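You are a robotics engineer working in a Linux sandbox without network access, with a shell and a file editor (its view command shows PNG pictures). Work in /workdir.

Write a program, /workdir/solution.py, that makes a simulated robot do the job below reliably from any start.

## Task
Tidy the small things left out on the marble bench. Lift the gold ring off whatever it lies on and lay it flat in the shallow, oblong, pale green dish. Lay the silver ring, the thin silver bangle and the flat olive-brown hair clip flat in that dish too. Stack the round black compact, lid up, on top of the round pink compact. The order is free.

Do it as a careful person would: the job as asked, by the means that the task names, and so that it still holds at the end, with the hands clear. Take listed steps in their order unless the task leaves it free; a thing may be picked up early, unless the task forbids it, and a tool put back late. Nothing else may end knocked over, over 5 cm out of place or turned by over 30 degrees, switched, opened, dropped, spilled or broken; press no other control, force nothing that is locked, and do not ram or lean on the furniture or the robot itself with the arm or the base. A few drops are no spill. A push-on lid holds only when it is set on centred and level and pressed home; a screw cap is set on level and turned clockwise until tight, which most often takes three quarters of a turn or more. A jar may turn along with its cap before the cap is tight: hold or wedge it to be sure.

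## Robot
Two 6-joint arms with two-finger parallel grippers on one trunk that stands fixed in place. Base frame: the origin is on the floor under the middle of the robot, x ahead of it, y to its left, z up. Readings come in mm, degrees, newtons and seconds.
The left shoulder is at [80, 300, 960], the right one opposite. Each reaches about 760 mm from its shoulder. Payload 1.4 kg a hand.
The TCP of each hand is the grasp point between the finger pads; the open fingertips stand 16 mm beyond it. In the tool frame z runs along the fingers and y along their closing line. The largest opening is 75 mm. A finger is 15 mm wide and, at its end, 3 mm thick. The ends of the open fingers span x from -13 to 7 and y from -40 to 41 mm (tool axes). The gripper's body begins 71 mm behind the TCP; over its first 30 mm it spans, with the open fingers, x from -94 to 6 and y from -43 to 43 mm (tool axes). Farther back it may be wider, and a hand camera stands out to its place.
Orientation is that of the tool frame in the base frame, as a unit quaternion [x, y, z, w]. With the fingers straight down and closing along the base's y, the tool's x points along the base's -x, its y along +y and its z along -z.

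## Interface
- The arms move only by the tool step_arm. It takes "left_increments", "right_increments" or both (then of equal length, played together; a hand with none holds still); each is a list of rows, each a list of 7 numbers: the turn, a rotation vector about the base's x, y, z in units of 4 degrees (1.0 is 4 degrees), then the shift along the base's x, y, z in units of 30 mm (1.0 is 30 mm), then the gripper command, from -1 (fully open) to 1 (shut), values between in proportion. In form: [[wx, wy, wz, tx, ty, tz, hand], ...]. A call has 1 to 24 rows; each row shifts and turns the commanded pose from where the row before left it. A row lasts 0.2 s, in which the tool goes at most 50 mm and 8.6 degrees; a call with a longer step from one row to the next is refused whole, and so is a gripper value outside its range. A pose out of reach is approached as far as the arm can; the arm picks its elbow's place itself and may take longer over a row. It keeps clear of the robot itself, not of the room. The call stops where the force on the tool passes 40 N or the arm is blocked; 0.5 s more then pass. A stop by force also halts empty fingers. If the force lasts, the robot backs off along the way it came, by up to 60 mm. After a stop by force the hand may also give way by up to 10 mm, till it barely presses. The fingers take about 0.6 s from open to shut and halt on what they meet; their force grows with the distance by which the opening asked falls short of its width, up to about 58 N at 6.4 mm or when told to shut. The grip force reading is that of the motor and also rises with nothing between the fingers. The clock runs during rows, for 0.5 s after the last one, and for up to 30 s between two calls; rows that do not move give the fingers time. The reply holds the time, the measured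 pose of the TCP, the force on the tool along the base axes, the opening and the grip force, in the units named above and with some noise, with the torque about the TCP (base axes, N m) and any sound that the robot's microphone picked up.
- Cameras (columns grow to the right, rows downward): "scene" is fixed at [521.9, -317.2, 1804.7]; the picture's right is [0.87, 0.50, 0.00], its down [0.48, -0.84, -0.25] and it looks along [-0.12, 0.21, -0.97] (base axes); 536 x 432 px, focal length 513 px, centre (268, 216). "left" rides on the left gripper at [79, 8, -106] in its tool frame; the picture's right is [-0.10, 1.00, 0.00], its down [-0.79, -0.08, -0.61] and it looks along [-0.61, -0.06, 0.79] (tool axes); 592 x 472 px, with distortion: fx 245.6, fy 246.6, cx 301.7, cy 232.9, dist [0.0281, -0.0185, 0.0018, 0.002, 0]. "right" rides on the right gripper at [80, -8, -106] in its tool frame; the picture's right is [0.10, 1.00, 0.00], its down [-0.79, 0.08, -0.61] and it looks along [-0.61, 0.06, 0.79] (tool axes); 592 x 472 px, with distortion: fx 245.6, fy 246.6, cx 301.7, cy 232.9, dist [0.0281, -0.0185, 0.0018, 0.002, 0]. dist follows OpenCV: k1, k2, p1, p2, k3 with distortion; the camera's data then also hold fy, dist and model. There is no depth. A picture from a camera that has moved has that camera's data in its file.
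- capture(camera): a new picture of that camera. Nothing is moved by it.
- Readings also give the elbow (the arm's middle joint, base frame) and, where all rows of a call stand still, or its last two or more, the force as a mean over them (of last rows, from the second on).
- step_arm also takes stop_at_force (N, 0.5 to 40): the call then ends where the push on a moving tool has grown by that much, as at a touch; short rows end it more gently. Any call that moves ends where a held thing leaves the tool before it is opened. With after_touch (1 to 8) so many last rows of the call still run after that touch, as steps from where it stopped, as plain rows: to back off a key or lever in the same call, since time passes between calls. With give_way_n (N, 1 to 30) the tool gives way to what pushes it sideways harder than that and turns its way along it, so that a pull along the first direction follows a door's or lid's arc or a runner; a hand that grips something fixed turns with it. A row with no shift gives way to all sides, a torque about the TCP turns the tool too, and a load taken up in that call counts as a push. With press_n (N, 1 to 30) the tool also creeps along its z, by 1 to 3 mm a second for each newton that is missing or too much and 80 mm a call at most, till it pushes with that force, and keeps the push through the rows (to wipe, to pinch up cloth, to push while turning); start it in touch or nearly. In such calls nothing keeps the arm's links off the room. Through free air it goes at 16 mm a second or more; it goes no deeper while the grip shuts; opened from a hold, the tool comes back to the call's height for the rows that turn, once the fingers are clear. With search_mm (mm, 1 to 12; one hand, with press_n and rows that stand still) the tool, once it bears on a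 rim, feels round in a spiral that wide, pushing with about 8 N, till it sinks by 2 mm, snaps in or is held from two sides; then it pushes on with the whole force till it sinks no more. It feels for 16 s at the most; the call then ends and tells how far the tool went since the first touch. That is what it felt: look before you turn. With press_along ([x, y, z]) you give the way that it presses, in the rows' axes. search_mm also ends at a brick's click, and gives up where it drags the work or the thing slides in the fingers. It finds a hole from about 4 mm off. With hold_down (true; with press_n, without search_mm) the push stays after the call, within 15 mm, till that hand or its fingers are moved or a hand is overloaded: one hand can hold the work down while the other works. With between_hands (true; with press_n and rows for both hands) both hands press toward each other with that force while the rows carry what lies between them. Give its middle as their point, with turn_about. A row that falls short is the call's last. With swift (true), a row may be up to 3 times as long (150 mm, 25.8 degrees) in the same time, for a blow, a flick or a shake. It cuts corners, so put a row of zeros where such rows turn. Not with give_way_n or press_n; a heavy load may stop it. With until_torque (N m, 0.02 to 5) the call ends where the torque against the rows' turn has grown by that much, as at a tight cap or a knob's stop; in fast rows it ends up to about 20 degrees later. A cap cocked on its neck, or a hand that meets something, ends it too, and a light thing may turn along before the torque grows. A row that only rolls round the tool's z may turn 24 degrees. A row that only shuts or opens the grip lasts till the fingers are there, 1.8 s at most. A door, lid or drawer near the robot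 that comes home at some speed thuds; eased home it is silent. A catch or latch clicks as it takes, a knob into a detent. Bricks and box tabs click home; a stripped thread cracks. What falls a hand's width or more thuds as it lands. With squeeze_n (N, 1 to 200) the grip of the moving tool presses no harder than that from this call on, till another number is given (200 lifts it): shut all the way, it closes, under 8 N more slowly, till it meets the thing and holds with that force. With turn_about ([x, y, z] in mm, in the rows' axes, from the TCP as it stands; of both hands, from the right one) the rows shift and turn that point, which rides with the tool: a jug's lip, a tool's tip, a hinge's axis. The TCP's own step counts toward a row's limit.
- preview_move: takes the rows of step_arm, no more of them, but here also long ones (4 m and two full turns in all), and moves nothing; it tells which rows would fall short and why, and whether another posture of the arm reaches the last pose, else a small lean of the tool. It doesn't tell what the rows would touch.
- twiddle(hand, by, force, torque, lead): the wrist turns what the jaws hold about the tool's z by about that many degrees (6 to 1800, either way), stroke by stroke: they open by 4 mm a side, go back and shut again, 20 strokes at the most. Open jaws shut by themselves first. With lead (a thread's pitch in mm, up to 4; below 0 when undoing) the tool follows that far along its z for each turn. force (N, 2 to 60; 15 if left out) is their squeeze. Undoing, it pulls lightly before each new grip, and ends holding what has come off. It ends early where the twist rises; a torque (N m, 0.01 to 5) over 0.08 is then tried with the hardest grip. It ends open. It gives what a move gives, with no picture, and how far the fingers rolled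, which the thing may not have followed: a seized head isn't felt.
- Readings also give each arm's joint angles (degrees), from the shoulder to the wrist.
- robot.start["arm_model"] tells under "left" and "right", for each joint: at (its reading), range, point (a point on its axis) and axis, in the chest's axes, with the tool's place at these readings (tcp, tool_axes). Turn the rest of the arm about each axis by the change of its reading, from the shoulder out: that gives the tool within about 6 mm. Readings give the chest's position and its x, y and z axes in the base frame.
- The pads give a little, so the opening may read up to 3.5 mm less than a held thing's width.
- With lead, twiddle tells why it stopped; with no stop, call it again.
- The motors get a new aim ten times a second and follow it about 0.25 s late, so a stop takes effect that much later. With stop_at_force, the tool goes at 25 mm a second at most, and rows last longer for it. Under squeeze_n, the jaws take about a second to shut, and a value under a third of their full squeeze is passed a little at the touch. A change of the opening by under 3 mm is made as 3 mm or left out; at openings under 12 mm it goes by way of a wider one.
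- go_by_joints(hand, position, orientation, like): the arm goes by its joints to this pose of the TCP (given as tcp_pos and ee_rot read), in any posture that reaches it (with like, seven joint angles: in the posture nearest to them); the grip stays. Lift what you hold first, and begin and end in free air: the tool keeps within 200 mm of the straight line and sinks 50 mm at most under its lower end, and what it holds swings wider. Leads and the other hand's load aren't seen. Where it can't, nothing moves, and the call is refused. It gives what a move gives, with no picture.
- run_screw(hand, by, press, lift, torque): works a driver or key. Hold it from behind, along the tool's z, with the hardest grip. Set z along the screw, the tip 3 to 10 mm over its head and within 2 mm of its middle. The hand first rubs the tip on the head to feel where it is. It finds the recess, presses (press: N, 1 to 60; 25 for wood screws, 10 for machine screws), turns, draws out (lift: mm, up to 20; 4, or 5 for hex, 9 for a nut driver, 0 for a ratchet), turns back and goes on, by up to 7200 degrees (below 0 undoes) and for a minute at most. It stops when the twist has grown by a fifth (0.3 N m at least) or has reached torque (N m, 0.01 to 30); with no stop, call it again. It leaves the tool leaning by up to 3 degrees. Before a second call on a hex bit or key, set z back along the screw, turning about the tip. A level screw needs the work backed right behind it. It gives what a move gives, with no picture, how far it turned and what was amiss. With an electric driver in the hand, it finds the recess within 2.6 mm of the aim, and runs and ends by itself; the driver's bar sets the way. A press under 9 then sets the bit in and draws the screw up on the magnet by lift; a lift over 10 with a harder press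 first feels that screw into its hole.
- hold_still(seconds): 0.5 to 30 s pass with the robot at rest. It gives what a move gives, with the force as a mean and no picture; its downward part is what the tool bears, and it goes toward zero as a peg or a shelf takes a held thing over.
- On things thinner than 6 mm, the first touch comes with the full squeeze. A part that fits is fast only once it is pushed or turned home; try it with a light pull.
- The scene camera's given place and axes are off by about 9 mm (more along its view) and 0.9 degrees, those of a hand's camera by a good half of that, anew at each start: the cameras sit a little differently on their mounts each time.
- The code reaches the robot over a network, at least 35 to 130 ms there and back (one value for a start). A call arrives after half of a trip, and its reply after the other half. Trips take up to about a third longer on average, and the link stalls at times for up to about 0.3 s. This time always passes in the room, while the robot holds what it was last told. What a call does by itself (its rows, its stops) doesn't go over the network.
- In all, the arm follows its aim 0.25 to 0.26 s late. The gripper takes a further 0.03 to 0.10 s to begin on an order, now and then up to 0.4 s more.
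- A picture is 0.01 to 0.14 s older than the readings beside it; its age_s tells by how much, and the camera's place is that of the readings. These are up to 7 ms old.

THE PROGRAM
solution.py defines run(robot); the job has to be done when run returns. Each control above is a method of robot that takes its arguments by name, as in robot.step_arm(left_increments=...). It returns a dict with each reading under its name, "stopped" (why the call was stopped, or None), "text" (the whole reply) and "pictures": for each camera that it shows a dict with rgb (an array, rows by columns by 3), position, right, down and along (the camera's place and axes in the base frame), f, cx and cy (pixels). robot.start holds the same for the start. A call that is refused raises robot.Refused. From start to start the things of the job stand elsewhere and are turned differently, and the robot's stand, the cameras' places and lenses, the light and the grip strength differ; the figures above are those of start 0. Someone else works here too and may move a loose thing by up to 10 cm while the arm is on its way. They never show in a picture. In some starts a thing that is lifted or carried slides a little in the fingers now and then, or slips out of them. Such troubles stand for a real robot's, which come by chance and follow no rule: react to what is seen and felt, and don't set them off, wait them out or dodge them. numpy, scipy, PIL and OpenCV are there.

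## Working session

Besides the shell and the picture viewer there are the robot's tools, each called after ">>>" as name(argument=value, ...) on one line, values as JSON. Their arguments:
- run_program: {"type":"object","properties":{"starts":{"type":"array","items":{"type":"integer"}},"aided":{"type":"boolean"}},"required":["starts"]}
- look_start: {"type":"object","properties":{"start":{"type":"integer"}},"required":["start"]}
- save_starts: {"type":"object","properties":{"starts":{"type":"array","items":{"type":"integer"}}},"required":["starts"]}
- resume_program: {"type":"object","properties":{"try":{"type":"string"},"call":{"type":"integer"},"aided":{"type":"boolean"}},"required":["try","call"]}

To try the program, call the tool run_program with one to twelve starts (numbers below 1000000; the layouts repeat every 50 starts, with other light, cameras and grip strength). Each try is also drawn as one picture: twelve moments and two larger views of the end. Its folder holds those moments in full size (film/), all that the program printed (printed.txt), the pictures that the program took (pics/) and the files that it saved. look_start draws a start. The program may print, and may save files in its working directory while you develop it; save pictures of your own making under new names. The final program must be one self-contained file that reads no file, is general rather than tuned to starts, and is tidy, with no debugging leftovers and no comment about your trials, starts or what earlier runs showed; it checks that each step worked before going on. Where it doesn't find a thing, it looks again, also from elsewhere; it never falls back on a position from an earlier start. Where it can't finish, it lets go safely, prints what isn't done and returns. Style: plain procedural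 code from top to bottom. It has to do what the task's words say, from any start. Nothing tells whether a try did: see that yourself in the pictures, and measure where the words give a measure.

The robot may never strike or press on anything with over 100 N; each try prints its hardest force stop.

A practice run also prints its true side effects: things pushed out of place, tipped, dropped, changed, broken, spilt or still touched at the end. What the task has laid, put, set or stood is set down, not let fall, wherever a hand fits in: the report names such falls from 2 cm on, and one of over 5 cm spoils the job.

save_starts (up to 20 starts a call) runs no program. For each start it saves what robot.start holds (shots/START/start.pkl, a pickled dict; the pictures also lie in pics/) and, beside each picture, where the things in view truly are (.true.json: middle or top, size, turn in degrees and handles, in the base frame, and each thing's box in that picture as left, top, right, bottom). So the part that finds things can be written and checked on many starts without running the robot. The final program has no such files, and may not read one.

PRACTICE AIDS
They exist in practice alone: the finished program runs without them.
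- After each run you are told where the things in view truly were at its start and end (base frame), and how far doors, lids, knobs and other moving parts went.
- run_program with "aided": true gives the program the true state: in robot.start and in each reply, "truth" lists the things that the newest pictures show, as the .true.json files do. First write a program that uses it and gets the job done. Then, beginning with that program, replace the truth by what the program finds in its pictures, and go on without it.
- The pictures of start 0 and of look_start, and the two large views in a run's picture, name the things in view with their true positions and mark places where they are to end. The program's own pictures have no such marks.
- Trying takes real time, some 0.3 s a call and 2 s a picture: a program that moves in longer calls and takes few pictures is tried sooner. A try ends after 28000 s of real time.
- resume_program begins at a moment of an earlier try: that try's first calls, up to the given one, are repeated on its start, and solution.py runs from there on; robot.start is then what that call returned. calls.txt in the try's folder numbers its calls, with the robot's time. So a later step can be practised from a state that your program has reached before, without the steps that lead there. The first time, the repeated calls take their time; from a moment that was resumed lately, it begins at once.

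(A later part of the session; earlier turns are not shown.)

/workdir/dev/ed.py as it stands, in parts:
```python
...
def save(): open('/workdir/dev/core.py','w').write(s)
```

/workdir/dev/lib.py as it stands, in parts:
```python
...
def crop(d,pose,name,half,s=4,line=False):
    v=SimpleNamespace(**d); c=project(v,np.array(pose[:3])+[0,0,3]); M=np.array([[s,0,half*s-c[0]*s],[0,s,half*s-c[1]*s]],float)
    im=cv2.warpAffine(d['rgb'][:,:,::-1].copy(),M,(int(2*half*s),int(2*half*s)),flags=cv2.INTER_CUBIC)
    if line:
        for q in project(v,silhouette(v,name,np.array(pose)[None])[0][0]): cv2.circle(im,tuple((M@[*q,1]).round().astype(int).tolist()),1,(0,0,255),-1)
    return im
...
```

```bash
cd /workdir && sed -n 1160,1660p dev/core.py
```

```text
def ahead_of_tips(lean):
    """How far ahead of the fingertips' lowest corner a thing is best gripped."""
    return np.interp(lean, (0, 0.8), (4.5, 1.0))


def clearance(world, name, points):
    """For each set of points, the least distance to the bench's things other than the named one."""
    gap = np.maximum(on_map(world.chart, world.chart.room, points), (points[..., 2] - BENCH - 30) / 12)
    for other, pose in world.at.items():
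        if other != name:
            above = points[..., 2] - top_of(other, pose)
            beside = gap_to(other, pose, points)
            carries = (other in ("pink", "black")) & (np.abs(points[..., 2].min(-1, keepdims=True) - pose[2] - 18) < 1)
            gap = np.minimum(gap, np.where(carries, 99, np.maximum(beside, above)))
    return gap.min(-1)


def crowding(gap, wanted=6.0):
    return 1.5 * np.maximum(0, wanted - gap) + 6 * np.maximum(0, 2 - gap)


def finger_room(world, move, tips, axes, opening):
    """For each pose of the hand, how far the fingers keep from other things while they close on the thing."""
    sections = [(back, opening) for back in (0, 7, 14, 27, 45, 68)] + [(back, move.width) for back in (0, 14)]
    body = np.array([corner for side in (-1, 1) for section in sections for corner in finger_section(*section, side)])
    return clearance(world, move.name, tips[..., None, :] + body @ np.swapaxes(axes, -1, -2))


def stance_costs(world, move, middles, headings, lean, opening):
    """The cost of having the fingers round a thing at each of these places and headings."""
    arm, axes = move.arm, tool_axes(headings, lean)
    tips = middles - level(headings) * (ahead_of_tips(lean) + move.inset)
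    costs = strain(arm, *as_read(arm, np.c_[tips[:, :2], np.maximum(tips[:, 2] + 16, BENCH + CARRY)], axes))
    good = np.isfinite(costs)
    if good.any():
        camera = tips[good, None] - (axes[good] @ arm.tips)[:, None] - 8 * level(headings[good])[:, None]
        camera_gap = np.minimum(clearance(world, move.name, camera), camera[:, 0, 2] - BENCH) - 14
        costs[good] += (crowding(finger_room(world, move, tips[good], axes[good], opening)) + crowding(camera_gap)
                        + 1.6 * np.abs(wrapped(headings - heading_to(arm, tips)))[good] ** 2)
    return costs


def room_in_dish(world, name, poses):
    """How far a thing at these poses keeps within the flat floor of the dish."""
    u, v = in_frame_of(world.at["dish"], outline(name, poses)[0])
    return np.minimum(DISH_ROOM[0] - np.abs(u), DISH_ROOM[1] - np.abs(v)).min(-1)


def room_from(world, others, name, poses):
    """How far a thing at these poses keeps from those of the others that are to be moved."""
    points, gap = outline(name, poses)[0], np.full(len(poses), 99.0)
    for other in set(JOBS) & set(others) - {name}:
        if name == "bangle" and is_ring(other):
            gap = np.minimum(gap, np.abs(length(poses[:, :2] - world.at[other][:2]) - 32) - 12.5)
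        else:
            gap = np.minimum(gap, gap_to(other, world.at[other], points).min(-1))
    return gap


def goal_of(name):
    return "pink" if name == "black" else "dish"


def is_done(world, name):
    if name not in world.at or goal_of(name) not in world.at or not is_flat(world.at[name]):
        return False
    pose = world.at[name]
    if name == "black":
        return length(pose[:2] - world.at["pink"][:2]) < 7
    return (pose[2] < BENCH + DISH_FLOOR + 2 and room_in_dish(world, name, pose[None])[0] > -5
            and room_from(world, laid_before(world, name), name, pose[None])[0] > -2)


def destinations(world, move):
    """Poses at which a thing may be set down, the hand's heading for each, and their costs."""
    arm, name, goal = move.arm, move.name, world.at[goal_of(move.name)]
    if move.relay_to is not None:
        middles = combinations(np.arange(330, 640, 12.0), np.arange(-220, 221, 12.0), [BENCH])
        middles = middles[from_edge(world.chart, middles) > THINGS[name]["half"][0] + 25]
    elif name == "black":
        middles = goal[None, :3] + UP * THINGS["pink"]["tall"][0]
    else:
        shifts = combinations(np.arange(-54, 55, 3.0), np.arange(-30, 31, 3.0), [DISH_FLOOR])
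        middles = goal[:3] + shifts @ turn(UP * goal[3]).T
    swings = np.radians([-30, 0, 30] if move.relay_to is not None else [-60, -45, -30, -18, -9, 0, 9, 18, 30, 45, 60])
    headings = (heading_to(arm, middles)[:, None] + swings).ravel()
    poses = flat_poses(np.repeat(middles, len(swings), 0), headings + move.twist)
    if move.relay_to is not None:
        gap = np.min([clearance(world, name, outline(name, poses)[0])]
                     + [outside(other, world.at[other], poses) for other in ("dish", "pink") if other in world.at], 0)
        far = np.maximum(0, length(poses[:, :2] - move.relay_to.base[:2]) - 450)
        costs = np.where(gap > 8, crowding(gap, 18) + 0.08 * far, np.inf)
        if name == "clip" and not move.topple:
            costs += 6 * np.sin(poses[:, 3] - heading_to(move.relay_to, poses)) ** 2
    elif name == "black":
        costs = np.zeros(len(poses))
    else:
        within, apart = room_in_dish(world, name, poses), room_from(world, world.at, name, poses)
        costs = np.where((within > 0.5) & (apart > 1.5), crowding(within, 4) / 2 + crowding(apart) / 2, np.inf)
        if is_ring(name):
            costs += 0.5 * np.maximum(0, 12 - apart) + 0.3 * np.maximum(0, 7 - within)
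        else:
            other = "clip" if name == "bangle" else "bangle"
            if is_done(world, other):
                end = -np.sign(in_frame_of(goal, world.at[other])[0])
            else:
                end = np.sign(in_frame_of(goal, arm.base)[0])
            inner_end = (end * in_frame_of(goal, outline(name, poses)[0])[0]).min(-1)
            costs += 0.2 * (DISH_ROOM[0] - 2 * THINGS[name]["half"][1] - inner_end)
    usable = np.isfinite(costs)
    return poses[usable], headings[usable], costs[usable]


def choose_destination(world, move, places):
    """Note the best of these places in the move, and give its cost."""
    poses, headings, costs = places
    if not len(poses):
        return np.inf
    opening = min(move.width + 7, FULL_OPENING)
    costs = costs + stance_costs(world, move, poses[:, :3], headings, move.lean + move.topple, opening)
    move.place, move.place_heading = poses[costs.argmin()], headings[costs.argmin()]
    return costs.min()


def grip_of(headings, width, twist=0.0, inset=0.0, topple=0.0, cost=0.0):
    """A way to grip a thing, at any of these headings. Twist is the thing's yaw from the heading, inset how far
    short of its middle it is held, and topple the change of lean that lays it over from its edge."""
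    return SimpleNamespace(headings=headings, width=width, twist=twist, inset=inset, topple=topple, cost=cost,
                           opening=min(max(width, 12) + 13, FULL_OPENING), drag=None)


def grips(arm, name, pose):
    long, short = THINGS[name]["half"]
    if is_round(name):
        swings = np.radians(np.arange(-90, 91, 15 if is_flat(pose) else 5))
        return [grip_of(heading_to(arm, pose) + swings, 2 * short)]
    ways = []
    for twist in (0, np.pi):
        ways.append(grip_of(pose[3:4] - twist, 8.0 if pose[6] else 2 * short, twist, cost=25 * (pose[6] != 0)))
        if is_flat(pose):
            ways.append(grip_of(pose[3:4] - twist, 2 * short, twist, inset=16, cost=3))
    for twist in (-np.pi / 2, np.pi / 2):
        ways.append(grip_of(pose[3:4] - twist, 2 * long, twist, topple=0.8 * np.sin(pose[6]) * np.sin(twist), cost=6))
    return ways


def askew(pose, headings, width):
    """How far below a leaning thing's middle the lower finger has to take it, at these headings."""
    return np.abs(level(headings + np.pi / 2)[..., :2] @ pose[4:6]) * width / 2


def missed(world, name):
    """The hand and heading of each grip that failed on a thing."""
    return [(hand, heading) for what, hand, heading in world.misses if what == name]


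def plan_move(world, name, arms, relay_to=None):
    """The best way for one of these arms to take a thing to its goal, or to a free place on the bench
    where another is to take it on; or None. The hand leans alike at both ends, unless it topples the thing."""
    pose, best = world.at[name], SimpleNamespace(cost=np.inf)
    for arm in arms:
        fit_errors(arm, *as_read(arm, pose[:3] + UP * 30, tool_axes(heading_to(arm, pose), 0.5)))
        tried = np.array([heading for hand, heading in missed(world, name) if hand == arm.name])
        for grip in grips(arm, name, pose):
            places, lower = None, askew(pose, grip.headings, grip.width)
            for degrees in (22, 28, 33, 37, 40, 43, 46, 49, 52, 12, 2):
                move = SimpleNamespace(**vars(grip), name=name, arm=arm, lean=np.radians(degrees), relay_to=relay_to)
                if not -0.06 < move.lean + move.topple < 0.92:
                    continue
                middles = pose[:3] - UP * lower[:, None]
                costs = stance_costs(world, move, middles, grip.headings, move.lean, grip.opening)
                costs += 2.5 * lower + 3 * (np.abs(wrapped(grip.headings[:, None] - tried)) < 0.2).sum(1)
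                move.pick_cost, move.pick_heading = costs.min(), grip.headings[costs.argmin()]
                move.cost += move.pick_cost + 0.12 * abs(degrees - 22) + 0.6 * max(0, degrees - 43)
                if move.cost < best.cost:
                    places = places or destinations(world, move)
                    move.cost += choose_destination(world, move, places)
                    best = move if move.cost < best.cost else best
    return best if np.isfinite(best.cost) else None


def plan_drag(world, name, arms, most):
    """A short drag, with the shut fingers on or in a thing, clear of other things and toward the robot.
    None if it would cost more than the given most."""
    pose, best = world.at[name], None
    shifts = np.vstack([span * level(np.radians(np.arange(0, 360, 20))) for span in (12, 24)])
    ways = outline(name, pose[None])[0] + np.multiply.outer([0.25, 0.5, 0.75, 1], shifts)[:, :, None]
    room = np.minimum(clearance(world, name, ways), from_edge(world.chart, ways).min(-1)).clip(max=20)
    far = np.min([length(pose[:3] + shifts - arm.base) for arm in arms], 0)
    shift = shifts[(room[-1] + room.min(0) - 0.15 * far).argmax()]
    offset = (24 * unit(shift) * (name in ("bangle", "black"))
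              + UP * np.mean(THINGS[name]["tall"]) * (name in ("clip", "black")))
    for arm in arms:
        grip = grip_of(heading_to(arm, pose) + np.radians(np.arange(-60, 61, 10)), 0.0)
        for degrees in range(22, 59, 3):
            move = SimpleNamespace(**vars(grip), name=name, arm=arm, lean=np.radians(degrees))
            costs = sum(stance_costs(world, move, pose[:3] + offset + step, grip.headings, move.lean, 0.0)
                        for step in (0, shift))
            move.cost, move.pick_heading = costs.min() / 2 + 0.12 * degrees, grip.headings[costs.argmin()]
            move.opening, move.drag = FULL_OPENING, (offset, shift)
            if move.cost < most:
                best, most = move, move.cost
    return best


def plan_relay(world, name, arms, direct_cost):
    """A move to a place on the bench from which another grip, by either arm, does clearly better; or None."""
    best, best_cost = None, direct_cost - 8
    for arm in arms:
        move = plan_move(world, name, arms, arm)
        if move is not None and move.cost < best_cost:
            onward = plan_move(SimpleNamespace(**{**vars(world), "at": {**world.at, name: move.place}}), name, [arm])
            if onward is not None and move.cost + onward.cost < best_cost:
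                best, best_cost = move, move.cost + onward.cost
    return best


def plan(world, name):
    """The next move for a thing, or None. One that leans or stands on its edge is first laid flat on the bench,
    and one that is hemmed in or out of reach is first dragged."""
    arms, pose = [arm for arm in world.arms.values() if arm.calibrated], world.at[name]
    move = plan_move(world, name, arms) if is_flat(pose) else None
    if move is None or (move.cost > 16 and name not in world.relayed):
        move = plan_relay(world, name, arms, np.inf if move is None else move.cost) or move
    pick_cost = np.inf if move is None else move.pick_cost
    if pick_cost > (50 if overhang(name, pose) else 22) and world.dragged.count(name) < 3 and not is_done(world, name):
        return plan_drag(world, name, arms, min(pick_cost, 90)) or move
    return move


# ---------------------------------------------------------------- picking and placing

def held_width(world, arm):
    """The width of what the fingers grip; zero if they are empty."""
    width, force = (world.read[arm.name + reading] for reading in ("_gripper_width", "_gripper_force"))
    return width if force > 3 and width > 2.5 else 0.0


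def still_there(world, view, name, reach):
    """Look for a thing that is about to be gripped. If it is not seen, it has to be sought anew,
    unless such a search has already found it in this very place."""
    if spot(world, view, name, reach):
        return True
    if name in world.confirmed and length(world.unseen_at.get(name, np.inf) - world.at[name][:2]) < 6:
        return True
    world.unseen_at[name] = world.at[name][:2]
    forget(world, name)
    return False


def approach(world, move):
    """Bring the open hand close above the thing, checking on the way that it still lies as planned."""
    arm, name, planned = move.arm, move.name, world.at[move.name]
    rise(world, arm, TRAVEL)
    arm.opening = move.opening
    hover(world, arm, planned[:3], move.pick_heading, move.lean, TRAVEL)
    if not still_there(world, look(world, arm), name, 24.0):
        return False
    change = world.at[name] - planned
    turned = wrapped(change[3] + change[6]) if move.topple else wrapped(2 * change[3]) / 2
    if length(change[:2]) > 8 or abs(turned) > 0.17 or length(change[4:6]) + abs(np.sin(change[6])) > 0.16:
        return False
    move.pick_heading += turned
    back, up = (16, 27) if name == "black" else (0, 21 + overhang(name, planned) / 2)
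    go(world, arm, grip_point(world, move, back, up), tool_axes(move.pick_heading, move.lean), 12.0)
    return still_there(world, look(world, arm), name, 8.0)


def grip_point(world, move, back, up):
    """The fingertips' place for gripping the thing, drawn back and raised by so much."""
    pose, behind = world.at[move.name], ahead_of_tips(move.lean) + move.inset + back
    return pose[:3] - level(move.pick_heading) * behind + UP * (up - askew(pose, move.pick_heading, move.width))


def pick_up(world, move):
    """Grip the thing from just above it and lift it. False if the fingers do not hold it then."""
    arm, name, axes = move.arm, move.name, tool_axes(move.pick_heading, move.lean)
    move.origin, tolerance = world.at[name], min(1.5, 0.15 * (move.opening - move.width))
    move.overhang = overhang(name, move.origin)
    if name == "black":
        line_up(world, arm, grip_point(world, move, 16, 22), axes, tolerance)
        for back, up in ((16, 13), (11, 8), (5, 5), (0, 4)):
            go(world, arm, grip_point(world, move, back, up), axes)
        blocked = hand_now(world, arm)[0][2] > move.origin[2] + 10
    else:
        line_up(world, arm, grip_point(world, move, 0, 16), axes, tolerance)
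        above = touch_down(world, arm, grip_point(world, move, 0, 0), axes, 2 if move.overhang else 12)
        blocked = above > 0.5 * np.mean(THINGS[name]["tall"]) + 2
    tips = hand_now(world, arm)[0]
    move.offset, move.sink = dot(move.origin[:3] - tips, level(move.pick_heading)), tips[2] - move.origin[2]
    if not blocked or missed(world, name):
        set_opening(world, arm, 0, squeeze_n=THINGS[name]["squeeze"])
        widest = move.width + (1.2 if is_flat(move.origin) else 4)
        if max(move.width - (7 if move.width < 30 else 10), 0) < held_width(world, arm) < widest:
            world.held, world.moved[name] = move, world.read["t"]
            rise(world, arm, max(CARRY, move.origin[2] - BENCH + 16) + move.sink + move.overhang)
            return True
        set_opening(world, arm, move.opening)
    world.misses.append((name, arm.name, move.pick_heading))
    world.unseen_at.pop(name, None)
    forget(world, name)
    rise(world, arm, TRAVEL)
    return False


def drag(world, move):
    """Rest the shut fingers on or in the thing, and draw it along with a light push."""
    arm, axes, (offset, shift) = move.arm, tool_axes(move.pick_heading, move.lean), move.drag
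    tips = grip_point(world, move, 0, 0) + offset
    set_opening(world, arm, 0, squeeze_n=10)
    line_up(world, arm, tips + UP * 14, axes, 1.0)
    above = touch_down(world, arm, tips, axes, 8)
    send(world, arm, -UP[None] * 7, np.zeros((1, 3)))
    go(world, arm, tips + UP * above + shift, axes)
    world.at[move.name] = world.at[move.name] + np.r_[shift, np.zeros(4)]
    world.dragged.append(move.name)
    rise(world, arm, TRAVEL)


def holding_point(move, place, axes, up):
    """The fingertips' place, with the hand along these axes, when the held thing is so high above a place."""
    return place[:3] + np.cross(UP, axes[:, 1]) * move.offset + UP * (move.sink + up)


def carry(world, move, place, axes):
    """Take the held thing to above a place, as low as clears what lies on the way. False if it slipped out."""
    arm, name = move.arm, move.name
    tips, start_axes = hand_now(world, arm)
    way = route(world, arm, tips, holding_point(move, place, axes, 0), ["dish"] * (name == "black"))
    tops = [top_of(other, pose) for other, pose in world.at.items()
            if other != name and outside(other, pose, way).min() < 45]
    way[:, 2] = max([BENCH + CARRY, *(top + 12 for top in tops)]) + move.sink + move.overhang
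    if tips[2] < way[0, 2] - 4 and held_width(world, arm):
        go(world, arm, way[0], start_axes, 7.0)
    arrived = held_width(world, arm) and follow(world, arm, way, axes, 14.0)
    if not arrived and held_width(world, arm):
        rise(world, arm, way[0, 2] - BENCH)
        go(world, arm, way[-1], axes, 7.0)
    world.at[name] = np.r_[hand_now(world, arm)[0] - holding_point(move, 0 * UP, axes, 0), place[3:]]
    return held_width(world, arm) > 0


def let_go(world, move):
    """Open the fingers a little and draw the hand up, clear of the thing."""
    arm = move.arm
    set_opening(world, arm, max(held_width(world, arm), move.width - 2, 10) + 9)
    world.held = None
    tips, axes = hand_now(world, arm)
    go(world, arm, tips + UP * 26 + np.cross(UP, axes[:, 1]) * (10 if move.name == "black" else 0), axes, 5.0)
    tips = hand_now(world, arm)[0]
    go(world, arm, tips + UP * 45 - level(heading_to(arm, tips)) * 20, axes, 12.0, 30.0)


def set_down(world, move, place, axes):
    """Lower the held thing onto a place and let it go there. False if it slipped out before."""
    arm = move.arm
    above = hand_now(world, arm)[0][2] - holding_point(move, place, axes, 0)[2]
    line_up(world, arm, holding_point(move, place, axes, np.clip(above - 4, 12, 26)), axes, 1.3)
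    touch_down(world, arm, holding_point(move, place, axes, 0), axes, 0)
    held = held_width(world, arm) > 0
    world.at[move.name] = np.r_[(hand_now(world, arm)[0] - holding_point(move, 0 * UP, axes, 0))[:2], place[2:]]
    if held:
        let_go(world, move)
    return held


def put_back(world, move):
    """Set the held thing down where it came from. False if it slipped out before."""
    axes = tool_axes(move.pick_heading, move.lean)
    return carry(world, move, move.origin, axes) and set_down(world, move, move.origin, axes)


def deliver(world, move):
    """Carry the held thing to its place, see that the goal is still there, and set the thing down.
    If the goal is gone, the thing is put back. False if it slipped out."""
    goal = goal_of(move.name)
    for _ in range(4):
        axes = tool_axes(move.place_heading, move.lean + move.topple)
        if not carry(world, move, move.place, axes):
            return False
        view, before = look(world, move.arm), world.at[goal]
        if move.relay_to is not None:
            world.relayed.add(move.name)
            return set_down(world, move, move.place, axes)
        if not spot(world, view, goal, 15.0):
            forget(world, goal)
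            review(world, view, [goal])
            if goal not in world.at:
                break
        shift = world.at[goal] - before
        if length(shift[:2]) < 6 and abs(np.sin(shift[3])) < 0.06:
            return set_down(world, move, np.r_[move.place[:2] + shift[:2], move.place[2:]], axes)
        if not np.isfinite(choose_destination(world, move, destinations(world, move))):
            break
    return put_back(world, move)


def shift_thing(world, move):
    """One attempt at a planned move, with a look at what came of it."""
    arm, name = move.arm, move.name
    if not approach(world, move):
        return
    if move.drag is not None:
        drag(world, move)
    elif not pick_up(world, move):
        return
    elif deliver(world, move):
        review(world, look(world, arm), [name, goal_of(name)])
    else:
        world.held = None
        world.fallen.add(name)
        forget(world, name)
        rise(world, arm, TRAVEL)


# ---------------------------------------------------------------- the job

def inspect(world):
    """Look closely at the dish, at the compacts and at what is left out, to see that all lies as thought."""
    for name in THINGS:
        if name in world.at and (name not in JOBS or not is_done(world, name)):
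            names = [name] + [job for job in JOBS if goal_of(job) == name and is_done(world, job)]
            review(world, look_over(world, world.at[name], 95), names)
            if name not in world.confirmed:
                forget(world, name)


def next_move(world, attempts):
    """The move for the first thing that is out of its place and can be moved now, or None.
    A thing that fell into its place is laid down anew, if that is easily done.
    What no arm can take is held to be a look-alike, so that the thing is sought elsewhere."""
    lids_bare = (world.moved["gold"] or is_done(world, "gold")) and all(
        pose[2] < BENCH + 16 for other, pose in world.at.items() if other != "black")
    for name in JOBS:
        done, fallen = is_done(world, name), name in world.fallen
        possible = {name, goal_of(name)} <= set(world.at) and (name != "black" or lids_bare)
        if possible and (fallen or not done) and attempts[name] + 2 * len(missed(world, name)) < 20:
            world.fallen.discard(name)
            move = plan(world, name)
            if move is not None and (move.cost < 25 or not done):
                attempts[name] += 1
                return move
            if move is None and not done and not world.moved[name]:
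                world.beyond_reach.append((name, world.at[name][:2]))
                forget(world, name)
    return None


def tidy(world):
    """Seek what is missing and move what is out of place, till a close look finds nothing more to do."""
    survey(world)
    for arm in world.arms.values():
        calibrate(world, arm)
    attempts, searches = dict.fromkeys(JOBS, 0), dict.fromkeys(THINGS, 0)
    inspected = False
    while any(arm.calibrated for arm in world.arms.values()):
        wanted = [name for name in missing(world) if searches[name] < 8]
        if wanted:
            seek(world, wanted[0])
            searches[wanted[0]] += 1 if wanted[0] in world.at else 3
            continue
        move = next_move(world, attempts)
        if move is not None:
            shift_thing(world, move)
        elif inspected and all(searches[name] >= 8 for name in missing(world)):
            return
        else:
            inspect(world)
        inspected = move is None


def run(robot):
    world = SimpleNamespace(
        robot=robot, read=dict(robot.start), arms={hand: describe_arm(robot.start, hand) for hand in SIDES},
        chart=None,                             # the map of the bench top
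        at={},                                  # each thing's pose, where that is known
        confirmed=set(),                        # things that a hand camera has seen at that pose
        last_seen={}, unseen_at={},             # where things were before they were lost, and where they did not show
        mistaken=[], beyond_reach=[],           # places that the scene picture gave wrongly, and those of no use
        moved=dict.fromkeys(THINGS, 0.0),       # when each thing was last lifted
        held=None,                              # the move whose thing is in the hand
        awry=set(), fallen=set(),               # things that may lean on others, and things that slipped out
        misses=[], dragged=[], relayed=set())   # failed grips, drags, and things set down on the way
    try:
        tidy(world)
    except (robot.Refused, ValueError, cv2.error) as trouble:
        print("The work had to stop:", trouble)
        if world.held is not None:
            put_back(world, world.held)
    for arm in world.arms.values():
        park(world, arm)
    left = [THINGS[name]["label"] for name in JOBS if not is_done(world, name)]
    print("Not done: " + ", ".join(left) if left else "All five things are in their places.")
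```

```bash
cd /workdir; ls dev
```

```text
build.py
c1.py
c2.py
c3.py
c4.py
chk.py
core.py
d1.py
d2.py
d3.py
det.py
drop.py
ds.py
e1.py
e2.py
e3.py
e4.py
e5.py
e6.py
e7.py
e8.py
e9.py
ed.py
ev.sh
g1.py
j1.py
j2.py
j3.py
j4.py
j5.py
kin.py
lib.py
mkrel.py
mont.py
mv.py
o1.py
p.py
pl.py
plot.py
q.py
r1.py
resume.py
s1.py
sc.py
show.py
sum.sh
t1.py
tail.py
tr.py
vis.py
vw.py
w1.py
w2.py
```

```bash
cd /workdir && cat dev/lib.py | head -70; cat dev/tail.py | head -150
```

```text
import sys,json,glob; sys.path.insert(0,'/workdir/dev')
from vw import *
import core
def mk(d):
    v=view_of(dict(rgb=d['rgb'],right=d['axes'][:,0],down=d['axes'][:,1],along=d['axes'][:,2],position=d['place'],f=d['focal'][0],fy=d['focal'][1],cx=d['centre'][0]+.5,cy=d['centre'][1]+.5,dist=d['lens']))
    v.close=d['close']; v.free=d['free'].astype(np.float32); return v
def prep(ch,d):
    view=mk(d)
    if not view.close:
        balance(view, ch.points[ch.bare > 0][::9]); return view
    points,_,bare=map_window(ch,view,3); balance(view,points[bare>0])
    view.light = blur(view.tones[..., 0], 0.7)
    marble = colours(np.dstack([view.light, blur(view.tones[..., 1:], 1.5)]))["marble"].astype(np.uint8)
    view.bare = cv2.erode(cv2.morphologyEx(marble, cv2.MORPH_CLOSE, disc(1)), disc(4)) * view.free
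    return view
def jsons(run): return [json.load(open(f)) for f in sorted(glob.glob(f'/workdir/runs/{run}/pics/*.json')) if 'true' not in f and '/000_' not in f]
def crop(d,pose,name,half,s=4,line=False):
    v=SimpleNamespace(**d); c=project(v,np.array(pose[:3])+[0,0,3]); M=np.array([[s,0,half*s-c[0]*s],[0,s,half*s-c[1]*s]],float)
    im=cv2.warpAffine(d['rgb'][:,:,::-1].copy(),M,(int(2*half*s),int(2*half*s)),flags=cv2.INTER_CUBIC)
    if line:
        for q in project(v,silhouette(v,name,np.array(pose)[None])[0][0]): cv2.circle(im,tuple((M@[*q,1]).round().astype(int).tolist()),1,(0,0,255),-1)
    return im
def world_of(ch,at): 
    return SimpleNamespace(chart=ch,at=dict(at),mistaken=[],beyond_reach=[],last_seen={},confirmed=set(),awry=set(),moved=dict.fromkeys(THINGS,0.0))
def dataset(pat='*',close=None):
    for f in sorted(glob.glob(f'/workdir/v/ds/{pat}.pkl')):
        P=pickle.load(open(f,'rb')); ch=make_map(mk({**P['scene'],'free':np.ones_like(P['scene']['free'])}))
        first={}
        for d in P['views']: d['true']={k:np.r_[p,0,0,0][:7] for k,p in d['true'].items()}
        for d in P['views']: first={**d['true'],**first}
        mark_clutter(world_of(ch,first))
        for d in P['views']:
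            if close is None or d['close']==close: yield world_of(ch,d['true']),d
def thumb(d,p,n,top,bot,size=180):
    half=max(12,1.5*THINGS[n]['half'][0]*d['focal'][0]/length(d['place']-p[:3])+4)
    im=cv2.resize(crop(d,p,n,half,size/2/half,False),(size,size))
    cv2.putText(im,top,(2,12),0,.42,(0,255,255)); cv2.putText(im,bot,(2,size-6),0,.45,(0,255,255)); return im
def sheet(ims,N=40,cols=10,path='/workdir/v/a.png'):
    if len(ims)>N: ims=[ims[i] for i in np.linspace(0,len(ims)-1,N).astype(int)]
    if ims: cv2.imwrite(path,mont(ims,min(cols,len(ims))))


# ================= dev tracing =================
import pickle as _pk, time as _tm, traceback as _tb
_out=None; _views=[]; _W=[None]; _calls=[]; _truth=[None]; _n=[0]
def _f(x):
    if isinstance(x,np.ndarray): return '['+' '.join('%.1f'%v for v in x.ravel()[:3])+(' %.0fd'%np.degrees(x[3])+('' if is_flat(x) else ' RISE %.2f,%.2f ROLL %.0f'%(x[4],x[5],np.degrees(x[6]))) if x.shape==(7,) else '')+']'
    if isinstance(x,(float,np.floating)): return '%.2f'%x
    if isinstance(x,tuple): return '('+','.join(_f(v) for v in x)+')'
    return str(x)
def _log(*a):
    print('%5.1f c%d'%(_W[0].read.get('t',0) if _W[0] else 0,_n[0]),*[_f(x) for x in a],file=_out,flush=True)
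def _wrap(name,after):
    fn=globals()[name]
    def g(*a,**k):
        if a and hasattr(a[0],'robot'): _W[0]=a[0]
        t=_tm.process_time(); r=fn(*a,**k); after(r,_tm.process_time()-t,*a,**k); return r
    globals()[name]=g
_fit=[0]
def _a_fine(r,t,*a): _fit[0]=r[0]
def _keep(v,tag):
    d={k:x for k,x in vars(v).items() if k in('place','axes','focal','centre','lens','close')}
    d.update(tag=tag,call=_n[0],rgb=_last[0],free=v.free.astype(np.uint8),at=dict(_W[0].at),truth=_truth[0],finds=[]); v.dev=d; v.no=len(_views); _views.append(d)
def _a_look(v,t,w,arm):
    _keep(v,arm.name); tips,ax=as_true(arm,*read_pose(w.read,arm.name)); v.dev.update(tips=tips,tool=ax,width=w.read[arm.name+'_gripper_width'])
    _log('look',v.no,arm.name[0],'fit',_fit[0],'n',len(arm.sightings),'tips',tips,'roll %.1f'%np.degrees(ax[2,1]),'scale %.3f'%arm.errors[-1],'cpu',t)
def _a_find(r,t,w,v,name,near=None,reach=12):
    if not hasattr(v,'dev'): _keep(v,'scene')
    if name in('pink','dish') and 'black' in w.at: v=without(v,'black',w.at['black'])
    v.dev['finds'].append((name,near,r))
    sc=(float(edge_scores(v,name,r[None],1.8)[0]),float(likeness(v,name,r)),float(stands_free(w,v,name,r))) if r is not None else ''
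    _log('  find',name,'v%d'%v.no,r,sc,'ALL' if near is None else ('d '+_f((r-near)[:2]) if r is not None else 'near '+_f(near)))
def _a_plan(m,t,w,name):
    if m and m.drag is not None: return _log('PLAN',name,m.arm.name,'DRAG cost',m.cost,'lean %.0f'%np.degrees(m.lean),'pick %.0f'%np.degrees(m.pick_heading),m.drag,_tr(name))
    _log('PLAN',name,*((m.arm.name,'cost',m.cost,'lean %.0f'%np.degrees(m.lean),'w',m.width,'in',m.inset,'pick %.0f'%np.degrees(m.pick_heading),'place',m.place,'h %.0f'%np.degrees(m.place_heading),'RELAY' if m.relay_to else '','TOPPLE %.1f'%m.topple if m.topple else '','cpu',t) if m else ('NONE',)))
def _a_steer(r,t,w,arm,tips,axes,*a):
    r=tips-hand_now(w,arm)[0]
    _log('    go z %.1f'%(tips[2]-BENCH),'elb %.0f'%w.read[arm.name+'_joint angles'][3],'miss fwd %.1f side %.1f up %.1f'%(-dot(r,np.cross(UP,axes[:,1])),dot(r,axes[:,1]),r[2]),'F',w.read[arm.name+'_force'])
class _Robot:
    def __init__(s,r): s.r=r; s.start=r.start; s.Refused=r.Refused
    def __getattr__(s,n):
        def f(**k):
            r=getattr(s.r,n)(**k); _n[0]+=1
            if n=='capture': _last[0]=r['pictures'][k['camera']]['rgb']
            if r.get('truth'): _truth[0]=[t for t in r['truth'] if t['name'] in('gold ring','silver ring','bangle','hair clip','powder compact','jewellery dish')]
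            _calls.append((n,k,{a:b for a,b in r.items() if a not in('pictures','truth')},_truth[0]))
            if r.get('stopped') or 'out of reach' in r['text']: _log('!!',r.get('stopped'),[l[:150] for l in r['text'].split('\n') if 'reach' in l])
            for l in r['text'].split('\n'):
                if 'sound' in l or 'heard' in l: _log('!!',l)
            return r
        return f
_last=[None]
_wrap('fine_match',_a_fine); _wrap('look',_a_look); _wrap('find',_a_find); _wrap('plan',_a_plan); _wrap('go',_a_steer)
_wrap('measure_fingertips',lambda r,t,arm,*a:_log('tips',arm.name,None if r is None else r+arm.camera_place))
_wrap('touch_down',lambda r,t,w,arm,tips,axes,feel:_log('  touch',r,'miss fwd %.1f side %.1f'%(-dot(tips-hand_now(w,arm)[0],np.cross(UP,axes[:,1])),dot(tips-hand_now(w,arm)[0],axes[:,1])),w.read[arm.name+'_force']))
_wrap('set_opening',lambda r,t,w,arm,o,**k:_log('  opening',float(o),'->',w.read[arm.name+'_gripper_width'],w.read[arm.name+'_gripper_force']))
_wrap('pick_up',lambda r,t,w,m:_log('PICK',m.name,r,w.read[m.arm.name+'_gripper_width'],'z',hand_now(w,m.arm)[0][2]-BENCH))
_wrap('deliver',lambda r,t,w,m:_log('PUT',m.name,r))
_wrap('approach',lambda r,t,w,m:r or _log('APPROACH failed',m.name))
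_wrap('seek',lambda r,t,w,n:_log('SEEK',n,w.at.get(n)))
_wrap('inspect',lambda r,t,w:_log('INSPECT done:',[n for n in JOBS if is_done(w,n)],'missing',missing(w)))
_wrap('survey',lambda r,t,w:_log('SURVEY done:',[n for n in JOBS if is_done(w,n)],'missing',[n for n in THINGS if n not in w.at],'cpu',t))
def _tr(name):
    T=_truth[0]
    if not T: return ''
    key=dict(gold='gold ring',silver='silver ring',clip='hair clip',bangle='bangle',black='powder compact')[name]
    return ' '.join('T%s y%.0f tilt%s'%([int(v) for v in t['centre']],t['yaw'],t.get('tilt')) for t in T if t['name']==key and 'centre' in t)
_wrap('pick_up',lambda r,t,w,m:_log('     ',_tr(m.name)))
_wrap('carry',lambda r,t,w,m,*a:_log('  carry',r,'w',w.read[m.arm.name+'_gripper_width'],_tr(m.name)))
_wrap('deliver',lambda r,t,w,m:_log('     ',_tr(m.name)))
_run=run
def run(robot):
    global _out
    _out=open('trace.txt','w'); _views.clear(); _calls.clear(); _n[0]=0; _W[0]=None
    try: _run(_Robot(robot))
    except Exception: _out.write(_tb.format_exc()); print(_tb.format_exc()[-600:])
    w=_W[0]
    _pk.dump(dict(views=_views,calls=_calls,start={k:v for k,v in robot.start.items() if k!='pictures'},at=w and w.at,edge=w and w.chart and w.chart.edge,
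                  arms=w and {h:{k:v for k,v in vars(a).items()} for h,a in w.arms.items()}),open('views.pkl','wb'))
    _out.close()
```

```bash
cd /workdir && python3 - <<'E'
from PIL import Image, ImageDraw
ims=[]
for run in ('029','030'):
    for k in ('000_left','008_left','012_left','000_right','018_right','022_right'):
        p=Image.open(f'runs/{run}_start26/pics/{k}.png').convert('RGB').crop((150,120,450,330))
        p=p.resize((600,420),Image.BICUBIC)
        ImageDraw.Draw(p).text((5,5),run+' '+k,fill=(255,0,0))
        ims.append(p)
im=Image.new('RGB',(600*3,420*4))
for i,p in enumerate(ims): im.paste(p,((i%3)*600,(i//3)*420))
im.save('/tmp/m26b.png')
E
```

```text
(no output)
```

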